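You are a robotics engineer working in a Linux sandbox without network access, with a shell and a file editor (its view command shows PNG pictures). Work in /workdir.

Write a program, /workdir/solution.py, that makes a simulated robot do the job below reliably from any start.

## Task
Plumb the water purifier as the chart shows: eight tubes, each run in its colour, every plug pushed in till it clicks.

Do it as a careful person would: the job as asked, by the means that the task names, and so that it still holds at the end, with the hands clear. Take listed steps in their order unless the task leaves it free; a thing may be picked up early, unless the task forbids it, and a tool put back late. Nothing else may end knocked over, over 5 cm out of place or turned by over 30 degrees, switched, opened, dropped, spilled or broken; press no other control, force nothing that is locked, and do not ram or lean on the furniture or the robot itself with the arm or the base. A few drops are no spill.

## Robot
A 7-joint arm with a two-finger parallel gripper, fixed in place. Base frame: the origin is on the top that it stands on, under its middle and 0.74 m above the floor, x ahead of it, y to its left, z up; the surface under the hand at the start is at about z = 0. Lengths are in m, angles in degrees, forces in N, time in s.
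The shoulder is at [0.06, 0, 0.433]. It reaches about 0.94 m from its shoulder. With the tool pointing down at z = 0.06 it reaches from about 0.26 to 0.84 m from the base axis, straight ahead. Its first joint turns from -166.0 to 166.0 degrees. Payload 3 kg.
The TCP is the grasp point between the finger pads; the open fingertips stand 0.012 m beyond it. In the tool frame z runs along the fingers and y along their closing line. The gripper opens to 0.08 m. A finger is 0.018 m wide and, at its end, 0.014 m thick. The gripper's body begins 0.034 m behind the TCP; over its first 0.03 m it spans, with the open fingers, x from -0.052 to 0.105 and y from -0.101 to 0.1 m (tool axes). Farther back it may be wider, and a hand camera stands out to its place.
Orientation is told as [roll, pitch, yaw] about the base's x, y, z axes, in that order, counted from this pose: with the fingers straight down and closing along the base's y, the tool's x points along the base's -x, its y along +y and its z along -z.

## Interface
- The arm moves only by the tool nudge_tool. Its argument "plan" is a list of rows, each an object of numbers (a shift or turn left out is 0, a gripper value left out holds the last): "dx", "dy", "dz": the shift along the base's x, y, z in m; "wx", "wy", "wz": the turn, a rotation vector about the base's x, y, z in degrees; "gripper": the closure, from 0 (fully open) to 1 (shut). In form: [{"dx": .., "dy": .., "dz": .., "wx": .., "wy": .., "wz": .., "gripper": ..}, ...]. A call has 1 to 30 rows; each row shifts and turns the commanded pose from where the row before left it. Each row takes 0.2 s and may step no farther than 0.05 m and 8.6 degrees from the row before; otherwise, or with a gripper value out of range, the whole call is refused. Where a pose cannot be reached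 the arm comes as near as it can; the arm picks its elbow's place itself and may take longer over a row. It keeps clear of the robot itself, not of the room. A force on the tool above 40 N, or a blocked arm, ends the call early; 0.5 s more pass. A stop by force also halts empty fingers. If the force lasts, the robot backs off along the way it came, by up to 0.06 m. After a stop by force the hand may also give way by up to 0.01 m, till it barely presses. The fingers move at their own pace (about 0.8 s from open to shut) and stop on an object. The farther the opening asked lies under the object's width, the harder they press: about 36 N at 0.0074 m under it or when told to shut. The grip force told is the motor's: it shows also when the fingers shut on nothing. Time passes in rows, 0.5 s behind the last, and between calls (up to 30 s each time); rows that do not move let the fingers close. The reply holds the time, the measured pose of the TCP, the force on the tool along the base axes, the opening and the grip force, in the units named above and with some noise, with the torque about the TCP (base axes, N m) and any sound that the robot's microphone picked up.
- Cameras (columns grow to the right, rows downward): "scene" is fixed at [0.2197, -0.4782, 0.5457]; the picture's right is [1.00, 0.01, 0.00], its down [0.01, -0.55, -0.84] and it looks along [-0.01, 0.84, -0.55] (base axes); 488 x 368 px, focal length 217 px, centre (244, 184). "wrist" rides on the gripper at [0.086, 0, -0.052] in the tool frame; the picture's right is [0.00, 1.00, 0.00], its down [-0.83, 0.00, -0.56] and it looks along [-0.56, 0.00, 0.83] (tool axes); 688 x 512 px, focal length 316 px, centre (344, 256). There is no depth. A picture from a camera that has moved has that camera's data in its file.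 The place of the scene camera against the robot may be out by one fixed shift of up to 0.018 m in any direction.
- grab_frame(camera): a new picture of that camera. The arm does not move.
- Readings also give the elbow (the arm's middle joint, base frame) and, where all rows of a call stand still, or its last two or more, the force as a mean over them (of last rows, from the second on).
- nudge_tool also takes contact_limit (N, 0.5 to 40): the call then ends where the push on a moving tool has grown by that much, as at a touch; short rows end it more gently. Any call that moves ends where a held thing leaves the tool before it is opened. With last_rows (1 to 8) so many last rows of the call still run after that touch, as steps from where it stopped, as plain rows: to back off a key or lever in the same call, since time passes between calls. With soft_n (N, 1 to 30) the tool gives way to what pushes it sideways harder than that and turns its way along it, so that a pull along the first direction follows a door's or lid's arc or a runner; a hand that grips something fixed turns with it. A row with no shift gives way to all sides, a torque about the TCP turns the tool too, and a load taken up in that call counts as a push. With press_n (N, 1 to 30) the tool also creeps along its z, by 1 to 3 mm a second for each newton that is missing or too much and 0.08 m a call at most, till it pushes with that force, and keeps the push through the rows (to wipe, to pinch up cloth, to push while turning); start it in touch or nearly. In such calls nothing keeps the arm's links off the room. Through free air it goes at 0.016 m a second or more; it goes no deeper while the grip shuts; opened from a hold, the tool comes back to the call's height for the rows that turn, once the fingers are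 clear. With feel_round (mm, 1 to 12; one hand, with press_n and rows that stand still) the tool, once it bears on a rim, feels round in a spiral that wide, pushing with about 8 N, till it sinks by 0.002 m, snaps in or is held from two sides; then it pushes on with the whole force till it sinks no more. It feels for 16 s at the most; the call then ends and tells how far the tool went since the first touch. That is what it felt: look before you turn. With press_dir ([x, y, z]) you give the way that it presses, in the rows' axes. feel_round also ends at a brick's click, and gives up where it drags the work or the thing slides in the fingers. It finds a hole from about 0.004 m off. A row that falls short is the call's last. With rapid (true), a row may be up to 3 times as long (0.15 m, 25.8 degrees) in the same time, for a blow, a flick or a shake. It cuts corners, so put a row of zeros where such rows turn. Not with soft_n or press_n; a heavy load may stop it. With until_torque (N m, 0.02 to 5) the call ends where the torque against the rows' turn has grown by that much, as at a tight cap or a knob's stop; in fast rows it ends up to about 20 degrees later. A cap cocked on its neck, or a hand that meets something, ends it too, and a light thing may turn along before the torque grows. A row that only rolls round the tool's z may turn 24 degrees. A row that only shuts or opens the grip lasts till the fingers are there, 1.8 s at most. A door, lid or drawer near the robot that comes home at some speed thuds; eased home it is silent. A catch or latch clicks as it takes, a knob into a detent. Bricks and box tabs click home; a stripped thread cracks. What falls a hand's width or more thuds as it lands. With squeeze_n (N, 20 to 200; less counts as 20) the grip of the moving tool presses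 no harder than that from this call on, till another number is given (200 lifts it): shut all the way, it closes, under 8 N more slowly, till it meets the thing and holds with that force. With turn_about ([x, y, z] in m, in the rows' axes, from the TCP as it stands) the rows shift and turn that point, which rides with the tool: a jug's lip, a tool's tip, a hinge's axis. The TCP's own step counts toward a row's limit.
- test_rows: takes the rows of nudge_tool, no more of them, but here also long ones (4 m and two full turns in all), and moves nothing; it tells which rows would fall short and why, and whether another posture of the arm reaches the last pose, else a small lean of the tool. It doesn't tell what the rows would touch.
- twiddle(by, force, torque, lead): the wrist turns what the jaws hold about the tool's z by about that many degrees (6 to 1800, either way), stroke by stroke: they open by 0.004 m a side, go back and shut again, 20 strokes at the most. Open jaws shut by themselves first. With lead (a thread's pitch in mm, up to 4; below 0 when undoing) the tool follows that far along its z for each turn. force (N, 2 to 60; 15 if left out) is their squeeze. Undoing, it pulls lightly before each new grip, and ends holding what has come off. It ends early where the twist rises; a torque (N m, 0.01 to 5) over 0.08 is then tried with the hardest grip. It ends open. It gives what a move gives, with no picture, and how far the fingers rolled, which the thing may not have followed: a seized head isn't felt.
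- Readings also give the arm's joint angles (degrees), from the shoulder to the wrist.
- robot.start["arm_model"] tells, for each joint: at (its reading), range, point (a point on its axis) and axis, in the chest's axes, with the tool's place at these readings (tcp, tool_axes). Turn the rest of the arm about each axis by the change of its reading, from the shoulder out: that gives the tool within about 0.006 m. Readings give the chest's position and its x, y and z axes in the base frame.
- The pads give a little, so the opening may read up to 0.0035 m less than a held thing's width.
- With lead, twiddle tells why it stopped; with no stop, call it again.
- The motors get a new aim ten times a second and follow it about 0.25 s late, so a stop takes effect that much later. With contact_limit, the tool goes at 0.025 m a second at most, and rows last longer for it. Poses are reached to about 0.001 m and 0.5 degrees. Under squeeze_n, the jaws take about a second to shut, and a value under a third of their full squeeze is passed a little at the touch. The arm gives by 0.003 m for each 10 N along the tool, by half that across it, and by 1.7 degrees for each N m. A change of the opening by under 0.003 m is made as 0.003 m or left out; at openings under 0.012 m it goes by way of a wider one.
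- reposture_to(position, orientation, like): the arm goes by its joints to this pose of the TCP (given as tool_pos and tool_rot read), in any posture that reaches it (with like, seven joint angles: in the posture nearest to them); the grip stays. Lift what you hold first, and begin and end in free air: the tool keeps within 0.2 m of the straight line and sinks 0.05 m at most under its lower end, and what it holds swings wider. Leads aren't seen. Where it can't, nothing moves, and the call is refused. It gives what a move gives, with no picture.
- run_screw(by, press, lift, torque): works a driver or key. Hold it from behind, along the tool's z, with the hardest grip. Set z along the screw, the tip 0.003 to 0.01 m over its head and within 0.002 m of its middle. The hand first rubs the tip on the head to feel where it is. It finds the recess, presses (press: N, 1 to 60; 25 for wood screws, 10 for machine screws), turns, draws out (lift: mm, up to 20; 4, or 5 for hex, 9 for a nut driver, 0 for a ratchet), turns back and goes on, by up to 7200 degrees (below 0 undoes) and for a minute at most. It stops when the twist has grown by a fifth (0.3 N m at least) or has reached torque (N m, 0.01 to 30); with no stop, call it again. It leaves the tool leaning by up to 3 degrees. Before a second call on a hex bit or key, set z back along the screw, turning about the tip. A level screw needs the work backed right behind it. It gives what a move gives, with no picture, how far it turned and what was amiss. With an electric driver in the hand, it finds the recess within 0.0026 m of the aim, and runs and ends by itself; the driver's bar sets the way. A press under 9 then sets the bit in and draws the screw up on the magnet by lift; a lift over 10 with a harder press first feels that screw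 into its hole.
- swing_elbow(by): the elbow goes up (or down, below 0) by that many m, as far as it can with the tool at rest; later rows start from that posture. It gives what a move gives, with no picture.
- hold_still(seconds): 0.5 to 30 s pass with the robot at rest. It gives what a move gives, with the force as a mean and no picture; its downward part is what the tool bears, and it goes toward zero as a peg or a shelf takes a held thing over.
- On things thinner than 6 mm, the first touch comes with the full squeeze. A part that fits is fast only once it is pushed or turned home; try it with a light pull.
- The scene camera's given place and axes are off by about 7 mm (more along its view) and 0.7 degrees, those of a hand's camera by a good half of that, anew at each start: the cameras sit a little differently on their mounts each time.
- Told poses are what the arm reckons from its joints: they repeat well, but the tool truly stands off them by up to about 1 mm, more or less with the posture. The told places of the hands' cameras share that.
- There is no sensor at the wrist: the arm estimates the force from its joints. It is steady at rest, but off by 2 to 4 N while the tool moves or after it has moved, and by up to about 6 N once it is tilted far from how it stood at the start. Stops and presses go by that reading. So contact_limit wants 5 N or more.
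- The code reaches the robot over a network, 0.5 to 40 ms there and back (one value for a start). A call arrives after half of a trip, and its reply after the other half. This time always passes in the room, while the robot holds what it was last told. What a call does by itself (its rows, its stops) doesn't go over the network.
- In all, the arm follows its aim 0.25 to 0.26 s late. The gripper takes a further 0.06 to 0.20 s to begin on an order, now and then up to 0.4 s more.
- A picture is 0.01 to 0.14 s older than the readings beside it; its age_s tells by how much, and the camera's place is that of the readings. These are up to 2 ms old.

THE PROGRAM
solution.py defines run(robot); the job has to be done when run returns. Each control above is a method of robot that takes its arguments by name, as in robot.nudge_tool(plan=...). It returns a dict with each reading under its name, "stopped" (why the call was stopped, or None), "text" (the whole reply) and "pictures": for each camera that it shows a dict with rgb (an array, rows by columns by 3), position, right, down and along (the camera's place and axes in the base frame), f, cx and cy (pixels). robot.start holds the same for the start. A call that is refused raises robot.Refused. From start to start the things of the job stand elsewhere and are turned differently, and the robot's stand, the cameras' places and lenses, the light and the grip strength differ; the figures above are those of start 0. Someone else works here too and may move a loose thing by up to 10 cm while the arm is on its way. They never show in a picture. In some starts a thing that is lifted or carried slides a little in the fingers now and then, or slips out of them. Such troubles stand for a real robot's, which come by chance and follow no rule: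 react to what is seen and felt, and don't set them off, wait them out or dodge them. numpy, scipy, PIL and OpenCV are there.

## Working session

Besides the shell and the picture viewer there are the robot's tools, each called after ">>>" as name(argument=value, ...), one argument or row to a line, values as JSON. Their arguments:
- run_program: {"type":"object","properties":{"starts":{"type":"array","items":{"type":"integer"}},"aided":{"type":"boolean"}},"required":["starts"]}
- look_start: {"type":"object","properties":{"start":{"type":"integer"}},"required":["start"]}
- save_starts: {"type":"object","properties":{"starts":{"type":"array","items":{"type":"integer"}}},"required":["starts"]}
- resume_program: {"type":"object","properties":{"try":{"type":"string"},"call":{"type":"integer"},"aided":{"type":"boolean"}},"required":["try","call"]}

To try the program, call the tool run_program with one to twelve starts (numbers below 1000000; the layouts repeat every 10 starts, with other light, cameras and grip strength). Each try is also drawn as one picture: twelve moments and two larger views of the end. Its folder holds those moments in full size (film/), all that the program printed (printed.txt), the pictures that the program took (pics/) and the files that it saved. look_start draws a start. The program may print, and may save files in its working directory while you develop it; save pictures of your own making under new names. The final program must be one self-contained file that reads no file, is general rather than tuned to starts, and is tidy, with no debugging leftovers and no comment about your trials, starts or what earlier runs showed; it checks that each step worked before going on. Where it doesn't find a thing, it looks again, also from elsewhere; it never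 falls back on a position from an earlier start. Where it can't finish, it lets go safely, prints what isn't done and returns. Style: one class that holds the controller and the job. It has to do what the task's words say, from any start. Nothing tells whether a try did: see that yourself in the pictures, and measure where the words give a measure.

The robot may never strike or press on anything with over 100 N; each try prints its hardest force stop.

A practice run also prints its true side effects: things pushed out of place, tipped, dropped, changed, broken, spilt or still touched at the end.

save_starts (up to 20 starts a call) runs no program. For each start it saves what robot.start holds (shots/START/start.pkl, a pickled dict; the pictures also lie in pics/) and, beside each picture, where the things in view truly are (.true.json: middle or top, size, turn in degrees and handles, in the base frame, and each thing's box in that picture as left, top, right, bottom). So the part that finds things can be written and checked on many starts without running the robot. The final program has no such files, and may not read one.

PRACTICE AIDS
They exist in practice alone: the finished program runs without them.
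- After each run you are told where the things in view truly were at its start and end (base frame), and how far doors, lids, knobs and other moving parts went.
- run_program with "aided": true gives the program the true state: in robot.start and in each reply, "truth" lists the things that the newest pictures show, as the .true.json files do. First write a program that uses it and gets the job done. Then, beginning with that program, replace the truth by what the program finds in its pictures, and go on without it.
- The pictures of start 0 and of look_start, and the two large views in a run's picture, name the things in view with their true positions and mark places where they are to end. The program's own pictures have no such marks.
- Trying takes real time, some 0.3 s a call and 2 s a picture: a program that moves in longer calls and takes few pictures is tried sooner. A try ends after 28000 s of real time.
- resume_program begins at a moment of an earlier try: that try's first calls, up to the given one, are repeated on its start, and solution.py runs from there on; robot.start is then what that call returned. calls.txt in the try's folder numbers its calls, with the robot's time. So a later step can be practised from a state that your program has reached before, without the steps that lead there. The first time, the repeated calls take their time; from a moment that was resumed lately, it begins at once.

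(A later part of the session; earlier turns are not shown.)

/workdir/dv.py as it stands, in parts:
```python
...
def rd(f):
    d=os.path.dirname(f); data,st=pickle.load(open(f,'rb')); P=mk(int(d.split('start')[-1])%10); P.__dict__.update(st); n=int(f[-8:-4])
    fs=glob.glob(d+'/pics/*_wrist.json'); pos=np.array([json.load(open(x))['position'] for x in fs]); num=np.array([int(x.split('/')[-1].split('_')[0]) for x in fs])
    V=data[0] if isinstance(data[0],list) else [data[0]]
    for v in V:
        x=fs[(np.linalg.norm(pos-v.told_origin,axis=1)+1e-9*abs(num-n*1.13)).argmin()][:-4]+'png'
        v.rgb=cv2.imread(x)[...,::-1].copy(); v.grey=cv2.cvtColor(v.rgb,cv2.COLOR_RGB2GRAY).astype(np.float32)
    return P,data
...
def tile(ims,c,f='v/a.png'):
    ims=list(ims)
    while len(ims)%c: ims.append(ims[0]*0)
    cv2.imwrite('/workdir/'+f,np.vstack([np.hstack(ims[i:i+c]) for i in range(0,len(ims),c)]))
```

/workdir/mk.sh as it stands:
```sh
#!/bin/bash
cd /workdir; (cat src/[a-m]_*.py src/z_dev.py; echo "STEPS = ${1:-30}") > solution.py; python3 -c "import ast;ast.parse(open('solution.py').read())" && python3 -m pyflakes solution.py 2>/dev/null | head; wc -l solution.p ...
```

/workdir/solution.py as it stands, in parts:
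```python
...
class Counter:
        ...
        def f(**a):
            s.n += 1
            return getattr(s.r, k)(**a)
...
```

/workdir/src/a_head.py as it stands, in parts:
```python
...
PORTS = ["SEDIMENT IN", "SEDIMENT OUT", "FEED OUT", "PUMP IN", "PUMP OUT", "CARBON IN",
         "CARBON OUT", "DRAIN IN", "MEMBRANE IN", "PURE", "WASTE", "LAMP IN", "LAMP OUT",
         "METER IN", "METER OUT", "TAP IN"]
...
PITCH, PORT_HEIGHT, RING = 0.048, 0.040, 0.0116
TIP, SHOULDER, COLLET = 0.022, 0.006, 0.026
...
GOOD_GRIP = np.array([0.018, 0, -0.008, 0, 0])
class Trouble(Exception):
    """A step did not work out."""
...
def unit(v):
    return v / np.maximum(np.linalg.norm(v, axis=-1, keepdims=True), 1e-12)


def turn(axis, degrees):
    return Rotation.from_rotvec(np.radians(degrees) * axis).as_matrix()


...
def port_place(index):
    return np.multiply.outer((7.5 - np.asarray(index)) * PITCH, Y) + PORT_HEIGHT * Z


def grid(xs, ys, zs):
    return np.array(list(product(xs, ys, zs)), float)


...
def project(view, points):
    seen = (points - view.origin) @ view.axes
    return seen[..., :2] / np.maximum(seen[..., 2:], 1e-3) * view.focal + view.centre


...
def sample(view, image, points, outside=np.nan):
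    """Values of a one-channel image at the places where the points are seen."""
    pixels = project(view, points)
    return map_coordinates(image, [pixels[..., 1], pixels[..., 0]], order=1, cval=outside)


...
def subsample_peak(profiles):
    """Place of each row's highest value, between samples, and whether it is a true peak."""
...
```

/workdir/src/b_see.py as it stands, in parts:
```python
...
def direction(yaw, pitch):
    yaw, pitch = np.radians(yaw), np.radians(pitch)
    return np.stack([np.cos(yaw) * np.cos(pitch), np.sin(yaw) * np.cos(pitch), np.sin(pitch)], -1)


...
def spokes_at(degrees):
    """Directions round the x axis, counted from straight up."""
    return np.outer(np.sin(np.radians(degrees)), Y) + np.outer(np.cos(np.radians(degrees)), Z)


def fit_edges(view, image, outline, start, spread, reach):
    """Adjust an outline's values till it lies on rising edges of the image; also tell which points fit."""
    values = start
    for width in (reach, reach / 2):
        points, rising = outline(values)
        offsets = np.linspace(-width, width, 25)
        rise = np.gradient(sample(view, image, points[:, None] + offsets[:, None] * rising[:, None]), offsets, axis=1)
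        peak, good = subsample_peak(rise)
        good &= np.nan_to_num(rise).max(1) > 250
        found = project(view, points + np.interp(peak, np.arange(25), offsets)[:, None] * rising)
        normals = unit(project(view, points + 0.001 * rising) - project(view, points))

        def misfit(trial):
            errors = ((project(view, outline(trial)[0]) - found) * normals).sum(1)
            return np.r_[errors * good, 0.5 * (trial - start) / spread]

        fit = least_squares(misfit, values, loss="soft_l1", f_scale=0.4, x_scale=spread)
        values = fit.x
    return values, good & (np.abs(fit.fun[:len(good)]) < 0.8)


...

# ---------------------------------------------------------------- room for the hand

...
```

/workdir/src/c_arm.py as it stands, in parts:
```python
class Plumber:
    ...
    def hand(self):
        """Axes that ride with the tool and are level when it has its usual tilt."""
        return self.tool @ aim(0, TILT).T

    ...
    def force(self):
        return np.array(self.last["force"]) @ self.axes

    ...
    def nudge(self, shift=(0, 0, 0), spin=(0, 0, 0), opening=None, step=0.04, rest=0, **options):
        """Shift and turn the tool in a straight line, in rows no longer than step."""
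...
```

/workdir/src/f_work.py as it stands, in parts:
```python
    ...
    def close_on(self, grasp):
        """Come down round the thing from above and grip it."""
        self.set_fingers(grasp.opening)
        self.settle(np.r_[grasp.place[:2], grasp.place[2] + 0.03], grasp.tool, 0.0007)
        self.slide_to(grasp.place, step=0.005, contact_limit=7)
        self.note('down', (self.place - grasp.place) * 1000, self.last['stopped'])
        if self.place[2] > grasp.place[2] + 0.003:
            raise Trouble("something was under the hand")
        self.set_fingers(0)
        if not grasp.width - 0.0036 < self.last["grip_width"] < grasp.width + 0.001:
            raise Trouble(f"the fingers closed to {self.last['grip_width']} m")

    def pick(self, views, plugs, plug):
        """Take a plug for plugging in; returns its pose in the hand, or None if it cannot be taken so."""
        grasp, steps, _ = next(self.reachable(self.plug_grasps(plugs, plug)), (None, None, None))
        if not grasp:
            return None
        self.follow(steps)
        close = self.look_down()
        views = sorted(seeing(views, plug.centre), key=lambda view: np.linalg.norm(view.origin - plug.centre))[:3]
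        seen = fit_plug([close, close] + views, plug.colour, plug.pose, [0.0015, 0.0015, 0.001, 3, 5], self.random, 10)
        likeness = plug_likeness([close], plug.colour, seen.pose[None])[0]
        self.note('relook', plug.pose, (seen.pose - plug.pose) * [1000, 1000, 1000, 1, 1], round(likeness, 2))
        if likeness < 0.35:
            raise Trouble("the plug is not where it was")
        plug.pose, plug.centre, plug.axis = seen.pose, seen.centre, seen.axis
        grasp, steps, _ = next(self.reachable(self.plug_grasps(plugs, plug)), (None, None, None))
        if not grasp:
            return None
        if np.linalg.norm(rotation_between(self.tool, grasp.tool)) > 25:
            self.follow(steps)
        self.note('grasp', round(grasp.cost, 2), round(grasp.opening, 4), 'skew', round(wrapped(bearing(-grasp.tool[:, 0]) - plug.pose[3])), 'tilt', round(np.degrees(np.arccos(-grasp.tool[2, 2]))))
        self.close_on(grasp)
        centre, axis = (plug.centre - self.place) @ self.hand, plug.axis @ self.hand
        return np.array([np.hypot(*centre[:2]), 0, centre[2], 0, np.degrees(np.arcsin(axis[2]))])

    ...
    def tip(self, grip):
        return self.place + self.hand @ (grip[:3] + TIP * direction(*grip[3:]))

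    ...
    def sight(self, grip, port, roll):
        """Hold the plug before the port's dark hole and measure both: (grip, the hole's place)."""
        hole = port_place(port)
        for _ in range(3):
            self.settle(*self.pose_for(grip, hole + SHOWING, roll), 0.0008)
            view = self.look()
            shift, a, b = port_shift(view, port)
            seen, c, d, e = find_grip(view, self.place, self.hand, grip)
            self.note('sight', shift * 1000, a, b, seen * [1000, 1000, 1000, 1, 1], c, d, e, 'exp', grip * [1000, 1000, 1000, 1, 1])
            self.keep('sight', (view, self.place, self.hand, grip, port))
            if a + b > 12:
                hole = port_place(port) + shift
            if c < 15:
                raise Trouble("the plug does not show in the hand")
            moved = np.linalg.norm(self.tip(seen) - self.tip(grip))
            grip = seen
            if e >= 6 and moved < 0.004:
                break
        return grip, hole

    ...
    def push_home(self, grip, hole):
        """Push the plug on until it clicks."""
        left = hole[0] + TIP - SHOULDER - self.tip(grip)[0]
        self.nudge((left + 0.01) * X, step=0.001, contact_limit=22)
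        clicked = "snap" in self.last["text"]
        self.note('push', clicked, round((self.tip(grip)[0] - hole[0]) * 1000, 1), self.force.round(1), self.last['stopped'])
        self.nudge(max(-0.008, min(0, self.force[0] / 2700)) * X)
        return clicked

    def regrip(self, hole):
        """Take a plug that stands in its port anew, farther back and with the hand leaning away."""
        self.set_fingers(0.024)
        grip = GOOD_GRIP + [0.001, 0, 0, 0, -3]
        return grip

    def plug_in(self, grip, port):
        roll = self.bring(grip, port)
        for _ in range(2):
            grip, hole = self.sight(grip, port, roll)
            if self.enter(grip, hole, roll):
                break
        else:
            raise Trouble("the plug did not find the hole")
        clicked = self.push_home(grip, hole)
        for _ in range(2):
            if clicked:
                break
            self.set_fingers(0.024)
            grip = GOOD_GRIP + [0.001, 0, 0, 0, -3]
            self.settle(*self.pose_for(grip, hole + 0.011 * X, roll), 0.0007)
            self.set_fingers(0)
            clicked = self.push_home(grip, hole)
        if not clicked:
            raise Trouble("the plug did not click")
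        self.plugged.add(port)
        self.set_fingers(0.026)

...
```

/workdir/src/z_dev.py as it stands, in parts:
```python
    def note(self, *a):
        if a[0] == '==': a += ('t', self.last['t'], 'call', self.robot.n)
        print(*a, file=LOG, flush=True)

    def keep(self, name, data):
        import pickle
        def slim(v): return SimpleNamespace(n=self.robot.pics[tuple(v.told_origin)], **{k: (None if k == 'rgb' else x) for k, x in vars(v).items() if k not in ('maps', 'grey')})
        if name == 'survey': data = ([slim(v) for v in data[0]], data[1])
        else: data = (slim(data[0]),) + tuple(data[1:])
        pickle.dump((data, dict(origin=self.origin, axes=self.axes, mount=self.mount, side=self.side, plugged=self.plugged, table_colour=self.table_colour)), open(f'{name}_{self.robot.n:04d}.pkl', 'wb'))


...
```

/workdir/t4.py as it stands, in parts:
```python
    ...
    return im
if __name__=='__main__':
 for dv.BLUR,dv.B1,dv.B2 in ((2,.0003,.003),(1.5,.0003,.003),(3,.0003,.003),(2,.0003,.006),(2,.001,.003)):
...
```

View /workdir/v/a.png

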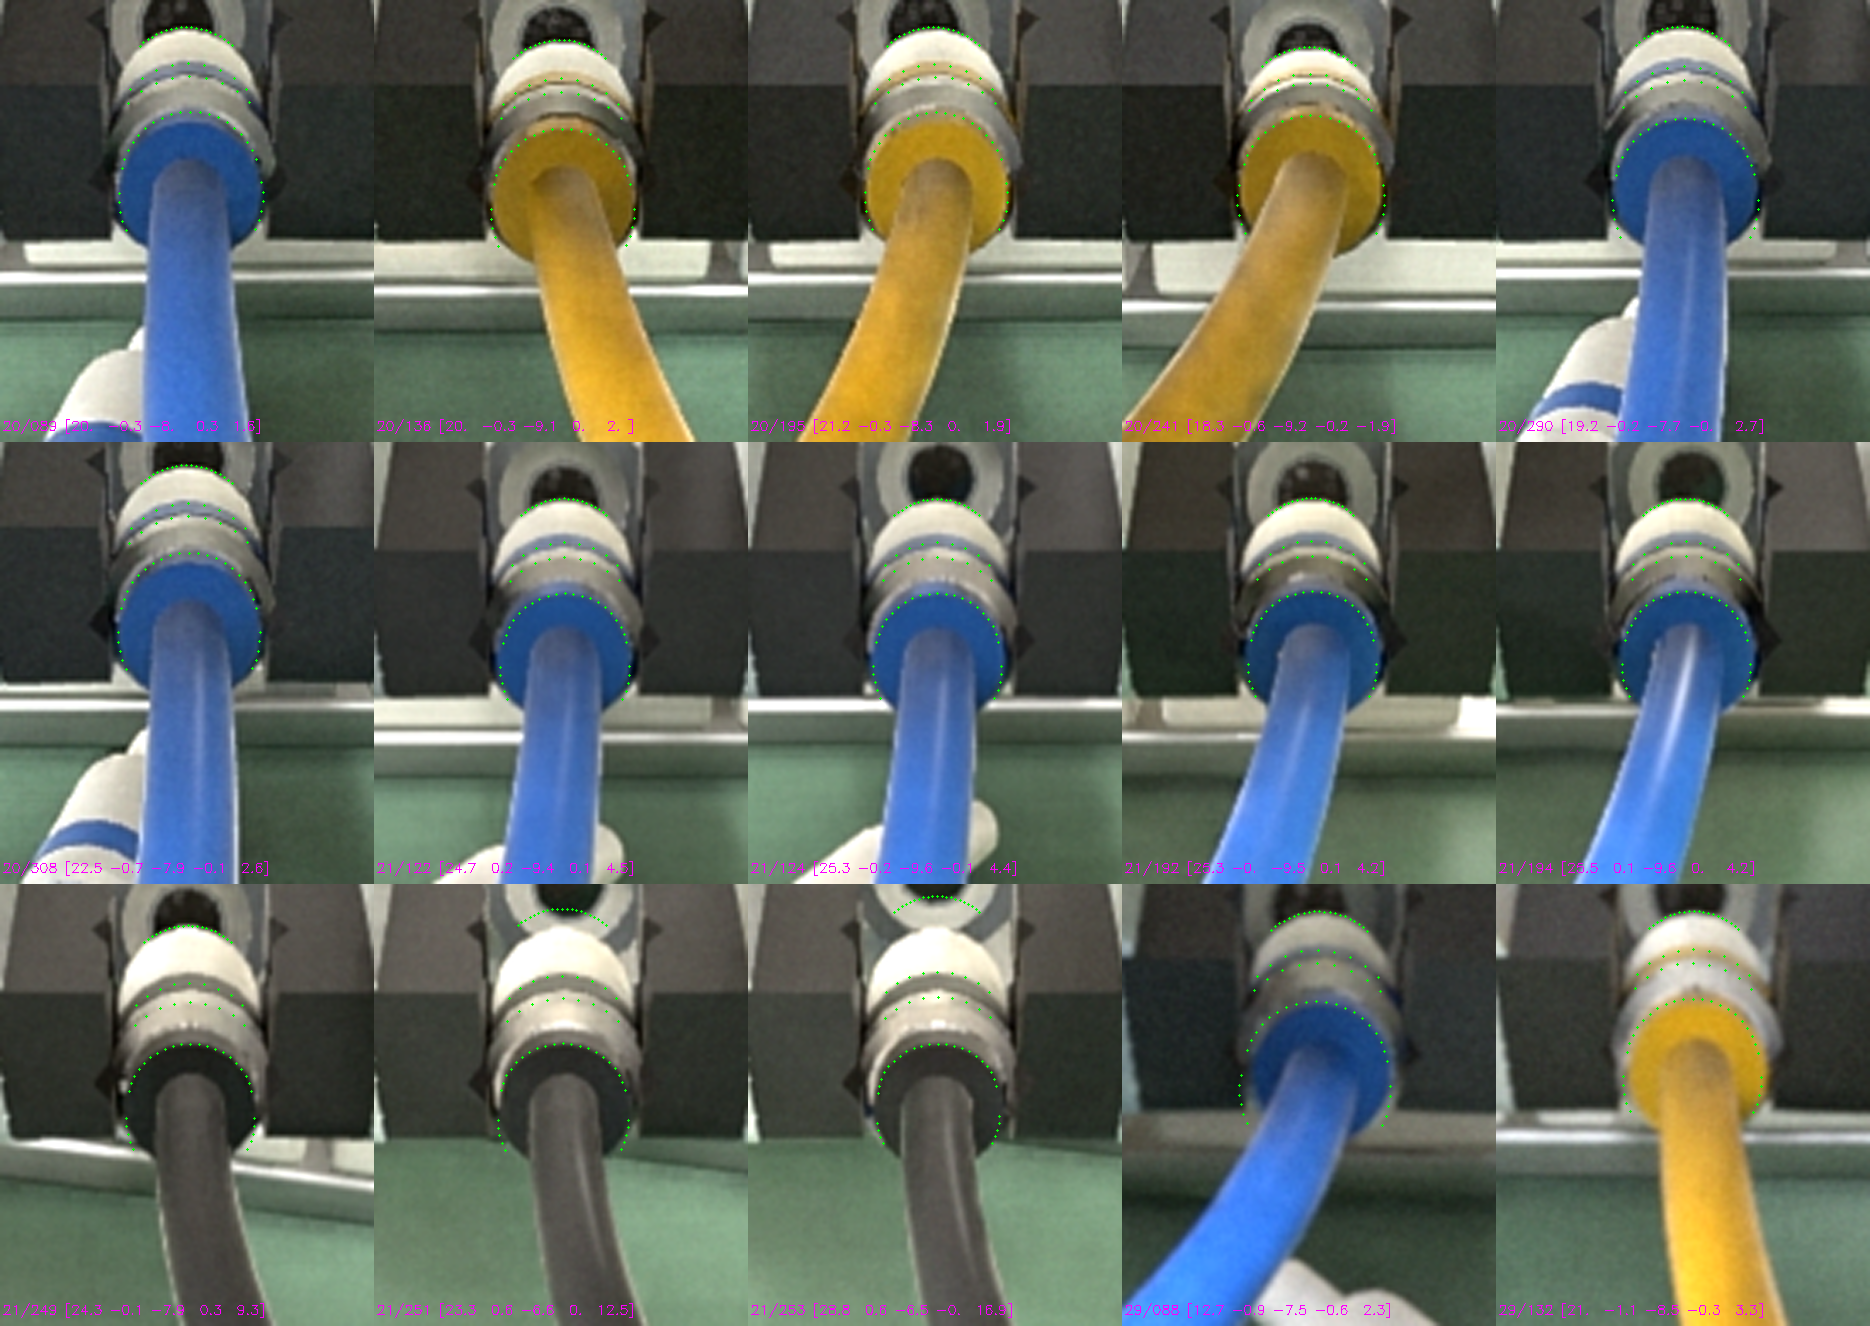

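```bash
cd /workdir; python3 - <<'E'
s=open('src/b_see.py').read()
a=s.index('def fit_edges'); b=s.index('# ---------------------------------------------------------------- room')
s=s[:a]+'''def fit_edges(view, images, outline, values, prior, spread, reach):
    """Adjust values till each part of an outline lies on rising edges of its image.

    Also tells, for each part, the share of its points that do.
    """
    for width in (reach, reach / 2):
        offsets = np.linspace(-width, width, 25)
        parts = outline(values)
        rise = np.gradient(np.vstack([sample(view, image, points[:, None] + offsets[:, None] * rising[:, None])
                                      for image, (points, rising) in zip(images, parts)]), offsets, axis=1)
        points, rising = np.concatenate(parts, 1)
        peak, good = subsample_peak(rise)
        good &= np.nan_to_num(rise).max(1) > 150
        found = project(view, points + np.interp(peak, np.arange(25), offsets)[:, None] * rising)
        normals = unit(project(view, points + 0.001 * rising) - project(view, points))

        def misfit(trial):
            errors = ((project(view, np.concatenate(outline(trial), 1)[0]) - found) * normals).sum(1)
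            return np.r_[errors * good, np.repeat((trial - prior) / spread, 9) / 4]

        fit = least_squares(misfit, values, loss="soft_l1", f_scale=0.5, x_scale=spread)
        values = fit.x
    fits = good & (np.abs(fit.fun[:len(good)]) < 0.9)
    return values, [part.mean() for part in np.split(fits, np.cumsum([len(part[0]) for part in parts])[:-1])]


def paleness(view):
    """An image that is high on white and low on black and on every colour."""
    return np.sqrt(cv2.GaussianBlur(view.rgb.min(-1).astype(np.float32), (0, 0), 0.8)) / 5


def port_shift(view, port):
    """How far from its expected place a port is seen, going by its rim and those of its neighbours."""
    top, whole = spokes_at(np.linspace(-35, 35, 17)), spokes_at(np.arange(0, 360, 12))
    rims = [(port, top)] + [(k, whole) for k in (port - 1, port + 1) if 0 <= k < len(PORTS)]
    shift, shares = fit_edges(view, [paleness(view)] * 3,
                              lambda shift: [(port_place(k) + shift + RING * spokes, spokes) for k, spokes in rims],
                              np.zeros(3), np.zeros(3), np.full(3, 0.0015), 0.0025)
    return shift, shares


def held_outline(grip):
    """Edges of a held plug seen from behind, in the hand's axes: collet, band and shoulder."""
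    axes = turn(Z, grip[3]) @ turn(Y, -grip[4])
    parts = []
    for station, radius, end, count, sign in ((-COLLET, 0.006, 110, 31, 1), (-0.016, 0.0075, 50, 9, -1),
                                              (-0.011, 0.0075, 50, 9, 1), (SHOULDER, 0.0075, 45, 21, -1)):
        spokes = spokes_at(np.linspace(-end, end, count)) @ axes.T
        parts.append((grip[:3] + station * axes[:, 0] + radius * spokes, sign * spokes))
    return parts


def find_grip(view, place, hand, expected):
    """The pose of the held plug in the hand's axes, and the shares of its edges that fit."""
    view = SimpleNamespace(**{**vars(view), "origin": (view.origin - place) @ hand, "axes": hand.T @ view.axes})
    pale, rgb = paleness(view), np.sqrt(cv2.GaussianBlur(view.rgb.astype(np.float32), (0, 0), 0.8)) / 5
    spokes = spokes_at(np.linspace(-110, 110, 23))
    start = expected[:3] - COLLET * direction(*expected[3:])
    centres = start + grid(np.arange(-9, 10, 3), [-0.8, -0.4, 0, 0.4, 0.8], np.arange(-9, 9, 0.3)) / 1000
    inner, outer = (np.stack([sample(view, rgb[..., k], centres[:, None] + radius * spokes, 0) for k in range(3)], -1)
                    for radius in (0.0052, 0.0068))
    colours = np.median(inner, 1, keepdims=True)
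    inner, outer = (np.minimum(np.linalg.norm(seen - colours, axis=-1), 0.5).mean(1) for seen in (inner, outer))
    best = (outer - 2 * inner - 5 * np.linalg.norm(centres - start, axis=1)).argmax()
    unlike = np.linalg.norm(rgb - colours[best], axis=-1)

    def contrast(grip):
        return sum(np.minimum(sample(view, pale, points + 0.0003 * rising, 0)
                              - sample(view, pale, points - 0.0003 * rising, 0), 0.25).mean()
                   for points, rising in held_outline(grip)[1:])

    grip = max((np.r_[centres[best] + COLLET * direction(0, pitch), 0, pitch] for pitch in np.arange(-12, 20, 0.5)),
               key=contrast)
    return fit_edges(view, [1 - np.exp(-unlike), pale, pale, pale], held_outline, grip, np.r_[expected[0], 0, grip[2:]],
                     np.array([0.003, 0.0007, 0.004, 0.7, 5]), 0.0008)


'''+s[b:]
open('src/b_see.py','w').write(s)
E
cat > t5.py <<'E'
from dv import *
S=[1e3,1e3,1e3,1,1]
def show(f,K=3.0):
    P,(v,place,hand,grip,port)=rd(f)
    if grip[0]>.022: grip=GOOD_GRIP
    g,sh=find_grip(v,place,hand,grip); ps=port_shift(v,port)
    print(f.split("start")[1][:3],f[-7:-4],(g*S).round(1),((g-grip)*S).round(1),np.round(sh,1),(ps[0]*1e3).round(1),np.round(ps[1],1))
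    x0,y0,w=344-50,315,100
    im=v.rgb[y0:y0+100,x0:x0+w,::-1].astype(float); im=(im*min(2.5,230/np.percentile(im,97))).clip(0,255).astype(np.uint8)
    im=cv2.resize(im,None,fx=K,fy=K,interpolation=cv2.INTER_CUBIC)
    pts=np.concatenate(held_outline(g),1)[0]
    for u in (project(v,place+pts@hand.T)-[x0,y0]+.5)*K-.5: cv2.circle(im,tuple(u.round().astype(int).tolist()),1,(0,255,0),-1)
    im=np.ascontiguousarray(im[::-1,::-1]); cv2.putText(im,f'{f.split("start")[1][:3]}{f[-7:-4]}',(2,290),0,.45,(255,0,255),1); return im
if __name__=='__main__': tile([show(f) for f in sorted(glob.glob('runs/'+sys.argv[1]))[:18]],6)
E
python3 t5.py '017*/sight*'
```

```text
20/ 089 [21.6 -0.3 -8.3  0.2  1.5] [ 3.7 -0.3 -0.4  0.2  0.9] [0.9 0.9 1.  1. ] [ 0.   0.1 -0. ] [1.  0.6 0.4]
20/ 136 [20.5 -0.4 -9.1  0.1  0.4] [ 2.4 -0.4 -0.4  0.1  0.6] [0.8 1.  1.  1. ] [-0.2  0.1  0. ] [1.  0.6 0.5]
20/ 195 [21.6 -0.4 -8.3 -0.   1.6] [ 3.2 -0.4 -0.3 -0.   0.6] [0.8 1.  0.8 1. ] [ 0.1 -0.  -0.1] [0.9 0.7 0.5]
20/ 241 [21.7 -0.6 -9.6 -0.3 -2.7] [ 2.9 -0.6 -0.4 -0.3  0.3] [0.9 0.6 0.9 1. ] [0.1 0.  0.1] [1.  0.5 0.5]
20/ 290 [20.2 -0.2 -7.7 -0.1  1.1] [ 2.2 -0.2 -0.4 -0.1 -0.2] [0.8 1.  0.9 1. ] [-0.1 -0.1  0. ] [1.  0.5 0.5]
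20/ 308 [21.4 -0.7 -7.8 -0.   2. ] [ 2.2 -0.4 -0.1 -0.  -0.7] [0.8 0.9 0.9 1. ] [ 0.3 -0.1 -0.1] [1.  0.5 0.5]
21/ 122 [21.1  0.3 -8.7 -0.   1.9] [ 2.4  0.3 -0.3 -0.   1. ] [0.9 1.  1.  1. ] [-0.7  0.1 -0.2] [1.  0.6 0.6]
21/ 124 [21.3 -0.1 -8.8 -0.2  1.8] [ 3.3 -0.1 -0.8 -0.2  1.8] [0.9 1.  1.  1. ] [-0.6 -0.2 -0.2] [1.  0.5 0.6]
21/ 192 [19.4  0.  -8.3  0.2  1.3] [ 1.7  0.  -0.4  0.2  1. ] [0.8 0.6 1.  1. ] [-0.3  0.1 -0.1] [0.9 0.6]
21/ 194 [19.5  0.1 -8.4  0.2  1.2] [ 1.5  0.1 -0.4  0.2  1.2] [0.8 0.9 1.  1. ] [-0.2  0.1 -0.3] [1.  0.5]
21/ 249 [23.2 -0.  -7.5  0.3  6.4] [ 4.  -0.   0.1  0.3  2.8] [0.9 1.  1.  0.9] [-0.6 -0.3 -0.1] [1.  0.5 0.6]
21/ 251 [21.8  0.6 -7.7  0.3  5.6] [3.8 0.6 0.3 0.3 5.6] [0.7 1.  0.9 1. ] [-0.5  0.1 -0.4] [1.  0.3 0.5]
21/ 253 [18.3  0.7 -7.6  0.3  4.9] [0.3 0.7 0.4 0.3 4.9] [0.7 1.  0.9 1. ] [-0.9  0.2 -0.7] [1.  0.3 0.6]
29/ 088 [22.2 -1.1 -8.8 -0.   2.5] [ 4.4 -1.1 -0.8 -0.   0.5] [1.  0.8 1.  1. ] [-1.9 -0.2  0.1] [0.9 0.5 0.5]
29/ 132 [25.4 -1.3 -9.   0.3  2.9] [ 6.7 -1.3 -1.4  0.3 -1.6] [0.8 0.9 0.6 1. ] [-1.6 -0.4  0.2] [1.  0.4 0.5]
29/ 184 [26.4 -1.2 -9.   0.1  2.9] [ 7.8 -1.2 -1.3  0.1  1.2] [0.9 0.9 1.  1. ] [-1.1 -0.2  0.2] [0.9 0.4 0.5]
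```

View /workdir/v/a.png

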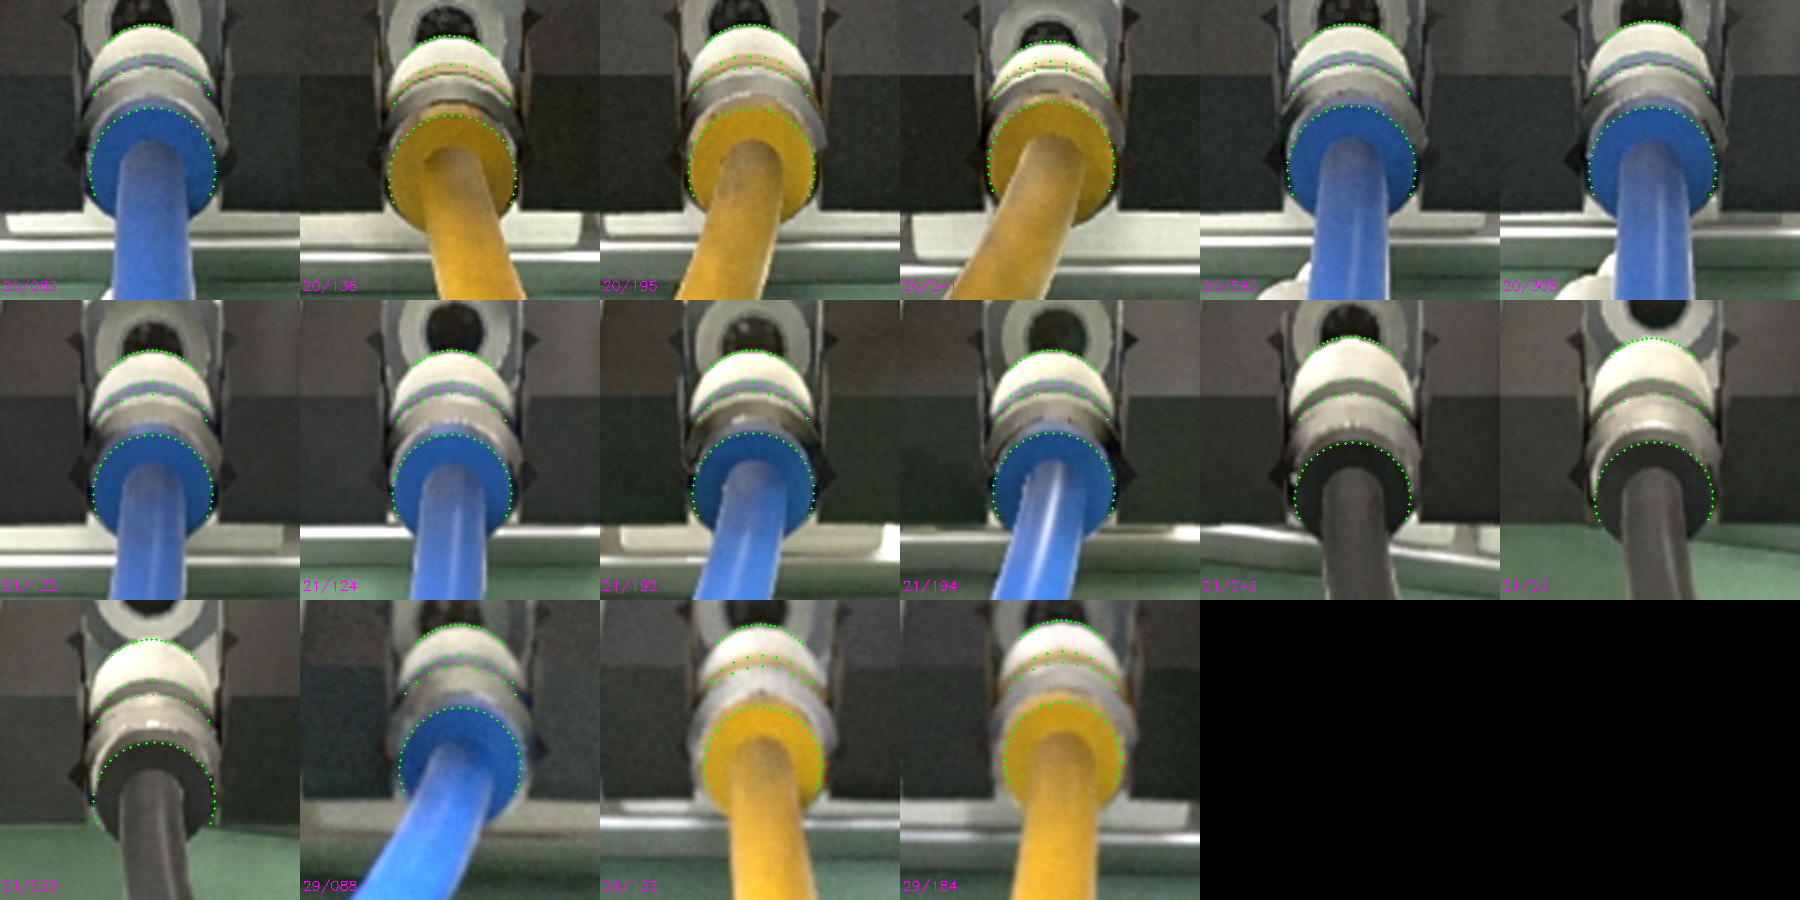

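```bash
cd /workdir; cat > t6.py <<'E'
from dv import *
import dv,inspect
src=open('src/b_see.py').read(); src=src[src.index('def find_grip'):src.index('# ---------------------------------------------------------------- room')]
D=[rd(f)[1] for f in sorted(glob.glob('runs/017*/sight*'))]; D=[d for d in D if d[3][0]<.0193]
for name,rep in (('base',[]),('nosat',[('1 - np.exp(-unlike)','unlike')]),('lin',[('1 - np.exp(-unlike)','unlike'),('np.sqrt(cv2.GaussianBlur(view.rgb.astype(np.float32), (0, 0), 0.8)) / 5','cv2.GaussianBlur(view.rgb.astype(np.float32), (0, 0), 0.6) / 80')]),
   ('linsat',[('1 - np.exp(-unlike)','2-2*np.exp(-unlike/2)'),('np.sqrt(cv2.GaussianBlur(view.rgb.astype(np.float32), (0, 0), 0.8)) / 5','cv2.GaussianBlur(view.rgb.astype(np.float32), (0, 0), 0.6) / 80')])):
    s=src
    for a,b in rep: s=s.replace(a,b)
    exec(s,dv.__dict__); R=[dv.find_grip(*d[:4]) for d in D]; E=np.array([(r[0]-d[3])*[1e3,1e3,1e3,1,1] for r,d in zip(R,D)])
    print(name,E[:,0].round(1),E[:,2].round(1),E[:,4].round(1),np.round([r[1][0] for r in R],1))
E
python3 t6.py
```

```text
base [3.7 2.4 3.2 2.9 2.2 2.2 2.4 1.7 4.  4.4 6.7 7.8] [-0.4 -0.4 -0.3 -0.4 -0.4 -0.1 -0.3 -0.4  0.1 -0.8 -1.4 -1.3] [ 0.9  0.6  0.6  0.3 -0.2 -0.7  1.   1.   2.8  0.5 -1.6  1.2] [0.9 0.8 0.8 0.9 0.8 0.8 0.9 0.8 0.9 1.  0.8 0.9]
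nosat [0.7 1.7 1.9 1.8 2.  0.9 1.3 0.2 1.5 4.  4.6 6.5] [ 0.  -0.3 -0.1 -0.2 -0.3  0.1 -0.1 -0.2  0.5 -0.7 -1.1 -1.2] [ 0.3  0.3  0.2  0.1 -0.4 -1.1  0.6  0.7  2.1  0.3 -2.2  0.8] [0.6 0.8 0.7 0.9 0.8 0.7 0.8 0.8 0.9 0.9 0.7 0.9]
lin [3.2 2.4 2.6 2.5 3.6 2.2 1.2 0.8 1.1 2.9 2.9 2.8] [-0.4 -0.4 -0.2 -0.4 -0.6 -0.1 -0.1 -0.3  0.5 -0.6 -0.9 -0.6] [ 0.3  0.2 -0.1  0.  -0.3 -1.2  0.5  0.6  1.9 -0.  -2.8  0.1] [0.6 0.9 0.6 0.9 1.  0.7 0.9 0.8 0.9 1.  0.7 0.9]
linsat [3.2 2.1 3.3 3.  3.5 2.8 1.6 0.8 1.6 3.2 3.7 4. ] [-0.3 -0.4 -0.3 -0.4 -0.5 -0.2 -0.2 -0.3  0.4 -0.6 -1.  -0.8] [ 0.5  0.2  0.2  0.1 -0.3 -0.9  0.5  0.6  2.   0.1 -2.7  0.4] [0.7 0.8 0.7 1.  0.9 0.9 0.9 0.8 0.9 1.  0.7 1. ]
```

```bash
cd /workdir; python3 - <<'E'
s=open('src/b_see.py').read()
s=s.replace('1 - np.exp(-unlike)','unlike').replace('np.sqrt(cv2.GaussianBlur(view.rgb.astype(np.float32), (0, 0), 0.8)) / 5','cv2.GaussianBlur(view.rgb.astype(np.float32), (0, 0), 0.6) / 80').replace('(-COLLET, 0.006, 110','(-COLLET, 0.00585, 110')
open('src/b_see.py','w').write(s)
s=open('src/f_work.py').read()
a=s.index('            shift, a, b = port_shift'); b=s.index('        return grip, hole')
s=s[:a]+'''            shift, rims = port_shift(view, port)
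            seen, (collet, *band, shoulder) = find_grip(view, self.place, self.hand, grip)
            self.note('sight', (shift * 1000).round(1), np.round(rims, 1), (seen * [1000, 1000, 1000, 1, 1]).round(1), np.round([collet, *band, shoulder], 1), 'diff', ((seen - grip) * [1000, 1000, 1000, 1, 1]).round(1))
            self.keep('sight', (view, self.place, self.hand, grip, port))
            if sum(rims) > 0.7:
                hole = port_place(port) + shift
            if collet < 0.4:
                raise Trouble("the plug does not show in the hand")
            moved = np.linalg.norm(self.tip(seen) - self.tip(grip))
            grip = seen
            if shoulder > 0.6 and moved < 0.004:
                break
'''+s[b:]
s=s.replace("self.nudge((left + 0.01) * X, step=0.001, contact_limit=22)","self.nudge((left + 0.009) * X, step=0.001, rest=2)").replace("self.force.round(1), self.last['stopped'])","self.force.round(1), bool(self.last['stopped']))")
s=s.replace("round(likeness, 2))","round(likeness, 2))").replace("self.note('down', (self.place - grasp.place) * 1000, self.last['stopped'])","self.note('down', ((self.place - grasp.place) * 1000).round(1), bool(self.last['stopped']))").replace("(seen.pose - plug.pose) * [1000, 1000, 1000, 1, 1]","((seen.pose - plug.pose) * [1000, 1000, 1000, 1, 1]).round(1)")
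a=s.index('    def regrip'); b=s.index('    def plug_in'); s=s[:a]+s[b:]
open('src/f_work.py','w').write(s)
E
./mk.sh 8
```

```text
1345 solution.py
```

>>> run_program(
  starts=[29,21,25,20],
)

```text
start 29: the program ran to its end; ended at 35 s after 33 calls; force stops 0; side effects: none; picture: runs/018_start29/film.png
truly, at the start (base frame, m): red tube middle [0.227, 0.272, 0.004]; yellow tube middle [0.235, 0.516, 0.004]; yellow tube middle [0.218, 0.162, 0.004]; yellow tube middle [0.233, -0.023, 0.004]; stem plug middle [0.355, -0.019, 0.008], turned -100.0 degrees; stem plug middle [0.347, -0.066, 0.008], turned -100.0 degrees; black tube middle [0.23, 0.072, 0.004]; stem plug middle [0.352, 0.09, 0.008], turned -93.0 degrees; stem plug middle [0.349, 0.042, 0.008], turned -93.0 degrees; blue tube middle [0.229, 0.398, 0.004]; blue tube middle [0.132, -0.183, 0.004]; stem plug middle [0.254, -0.182, 0.008], turned -101.0 degrees; stem plug middle [0.245, -0.229, 0.008], turned -100.0 degrees; blue tube middle [0.218, -0.147, 0.004]; stem plug middle [0.317, -0.121, 0.008], turned -59.0 degrees; stem plug middle [0.341, -0.162, 0.008], turned -59.0 degrees
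truly, at the end (base frame, m): red tube middle [0.227, 0.272, 0.004]; stem plug middle [0.349, 0.267, 0.008], turned -104.0 degrees; stem plug middle [0.338, 0.22, 0.008], turned -104.0 degrees; yellow tube middle [0.235, 0.516, 0.004]; yellow tube middle [0.218, 0.162, 0.004]; stem plug middle [0.339, 0.18, 0.008], turned -93.0 degrees; stem plug middle [0.337, 0.132, 0.008], turned -93.0 degrees; yellow tube middle [0.233, -0.023, 0.004]; stem plug middle [0.355, -0.019, 0.008], turned -100.0 degrees; stem plug middle [0.347, -0.066, 0.008], turned -100.0 degrees; black tube middle [0.23, 0.072, 0.004]; stem plug middle [0.352, 0.09, 0.008], turned -93.0 degrees; stem plug middle [0.349, 0.042, 0.008], turned -93.0 degrees; blue tube middle [0.229, 0.398, 0.004]; stem plug middle [0.35, 0.379, 0.008], turned -88.0 degrees; blue tube middle [0.132, -0.183, 0.004]
CRASH
END 0 35.1 2

start 21: the program ran to its end; ended at 527 s after 422 calls; force stops 1, the hardest at 40 N; side effects: none; picture: runs/018_start21/film.png
truly, at the start (base frame, m): red tube middle [0.232, 0.42, 0.004]; stem plug middle [0.33, 0.487, 0.008], turned -67.0 degrees; stem plug middle [0.344, 0.466, 0.008], turned -59.0 degrees; yellow tube middle [0.199, 0.514, 0.011]; stem plug middle [0.221, 0.629, 0.008], turned 176.0 degrees; stem plug middle [0.263, 0.614, 0.016], turned 141.0 degrees; yellow tube middle [0.183, 0.346, 0.006]; stem plug middle [0.286, 0.405, 0.008], turned 124.0 degrees; stem plug middle [0.3, 0.324, 0.01], turned 76.0 degrees; yellow tube middle [0.133, 0.214, 0.004]; stem plug middle [0.248, 0.253, 0.008], turned -82.0 degrees; stem plug middle [0.255, 0.211, 0.008], turned -82.0 degrees; black tube middle [0.195, 0.268, 0.005]; stem plug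 middle [0.317, 0.289, 0.008], turned -96.0 degrees; stem plug middle [0.312, 0.241, 0.008], turned -95.0 degrees; blue tube middle [0.165, 0.589, 0.006]
truly, at the end (base frame, m): red tube middle [0.232, 0.42, 0.004]; stem plug middle [0.331, 0.487, 0.008], turned -66.0 degrees; stem plug middle [0.344, 0.466, 0.008], turned -59.0 degrees; yellow tube middle [0.264, 0.435, 0.023]; stem plug middle [0.26, 0.562, 0.017], turned -175.0 degrees; stem plug middle [0.394, 0.43, 0.04], turned 90.0 degrees; yellow tube middle [0.183, 0.346, 0.006]; stem plug middle [0.287, 0.402, 0.008], turned 123.0 degrees; black tube middle [0.279, 0.257, 0.025]; stem plug middle [0.394, 0.334, 0.04], turned -90.0 degrees; stem plug middle [0.394, 0.19, 0.04], turned -90.0 degrees; blue tube middle [0.154, 0.513, 0.005]; stem plug middle [0.29, 0.548, 0.008], turned -90.0 degrees; stem plug middle [0.225, 0.39, 0.013], turned -137.0 degrees; blue tube middle [0.279, 0.022, 0.022]; stem plug middle [0.394, 0.094, 0.04], turned -90.0 degrees
END 5 526.5 39

start 25: the program ran to its end; ended at 502 s after 427 calls; force stops 0; side effects: none; picture: runs/018_start25/film.png
truly, at the start (base frame, m): red tube middle [0.257, -0.044, 0.004]; stem plug middle [0.356, 0.027, 0.008], turned -66.0 degrees; stem plug middle [0.369, -0.002, 0.008], turned -57.0 degrees; yellow tube middle [0.205, 0.084, 0.004]; stem plug middle [0.248, 0.199, 0.008], turned -32.0 degrees; yellow tube middle [0.345, -0.022, 0.005]; stem plug middle [0.455, 0.033, 0.007], turned -75.0 degrees; stem plug middle [0.467, -0.014, 0.007], turned -74.0 degrees; yellow tube middle [0.445, -0.241, 0.004]; stem plug middle [0.533, -0.155, 0.008], turned -57.0 degrees; stem plug middle [0.559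, -0.196, 0.008], turned -57.0 degrees; black tube middle [0.503, -0.178, 0.01]; stem plug middle [0.53, -0.06, 0.008], turned -29.0 degrees; stem plug middle [0.572, -0.083, 0.008], turned -28.0 degrees; blue tube middle [0.307, 0.004, 0.012]; stem plug middle [0.336, 0.121, 0.008], turned -25.0 degrees
truly, at the end (base frame, m): red tube middle [0.334, -0.143, 0.004]; stem plug middle [0.438, -0.081, 0.008], turned -68.0 degrees; stem plug middle [0.447, -0.102, 0.008], turned -61.0 degrees; yellow tube middle [0.324, 0.077, 0.022]; stem plug middle [0.334, 0.223, 0.04], turned -45.0 degrees; stem plug middle [0.469, 0.088, 0.04], turned -46.0 degrees; yellow tube middle [0.416, -0.128, 0.005]; yellow tube middle [0.446, -0.242, 0.004]; black tube middle [0.503, -0.178, 0.009]; blue tube middle [0.594, -0.195, 0.032]; blue tube middle [0.639, -0.408, 0.006]; blue tube middle [0.61, -0.349, 0.007]
CRASH
END 4 501.7 35

start 20: the program ran to its end; ended at 542 s after 434 calls; force stops 0; side effects: none; picture: runs/018_start20/film.png
truly, at the start (base frame, m): red tube middle [0.541, 0.308, 0.004]; stem plug middle [0.6, 0.201, 0.008], turned -163.0 degrees; stem plug middle [0.554, 0.187, 0.008], turned -163.0 degrees; yellow tube middle [0.618, 0.4, 0.004]; stem plug middle [0.726, 0.342, 0.008], turned -129.0 degrees; stem plug middle [0.696, 0.305, 0.008], turned -129.0 degrees; yellow tube middle [0.499, 0.189, 0.004]; stem plug middle [0.581, 0.098, 0.008], turned -149.0 degrees; stem plug middle [0.54, 0.073, 0.008], turned -149.0 degrees; yellow tube middle [0.371, 0.117, 0.007]; stem plug middle [0.413, 0.004, 0.008], turned -171.0 degrees; stem plug middle [0.364, -0.007, 0.007], turned -173.0 degrees; black tube middle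 [0.392, 0.144, 0.005]; stem plug middle [0.486, 0.065, 0.007], turned -140.0 degrees; stem plug middle [0.457, 0.042, 0.008], turned -136.0 degrees; blue tube middle [0.688, 0.357, 0.012]
truly, at the end (base frame, m): red tube middle [0.505, 0.287, 0.004]; stem plug middle [0.546, 0.171, 0.008], turned -168.0 degrees; stem plug middle [0.529, 0.173, 0.008], turned -156.0 degrees; yellow tube middle [0.644, 0.242, 0.022]; stem plug middle [0.789, 0.232, 0.04], turned -135.0 degrees; stem plug middle [0.653, 0.096, 0.04], turned -135.0 degrees; yellow tube middle [0.493, 0.183, 0.004]; stem plug middle [0.567, 0.085, 0.008], turned -149.0 degrees; stem plug middle [0.54, 0.073, 0.008], turned -147.0 degrees; yellow tube middle [0.363, 0.071, 0.006]; stem plug middle [0.425, -0.04, 0.007], turned -161.0 degrees; stem plug middle [0.365, -0.049, 0.008], turned -160.0 degrees; black tube middle [0.385, 0.128, 0.005]; stem plug middle [0.491, 0.073, 0.008], turned -129.0 degrees; stem plug middle [0.479, 0.054, 0.008], turned -118.0 degrees; blue tube middle [0.372, -0.027, 0.029]
END 6 542.5 38
```

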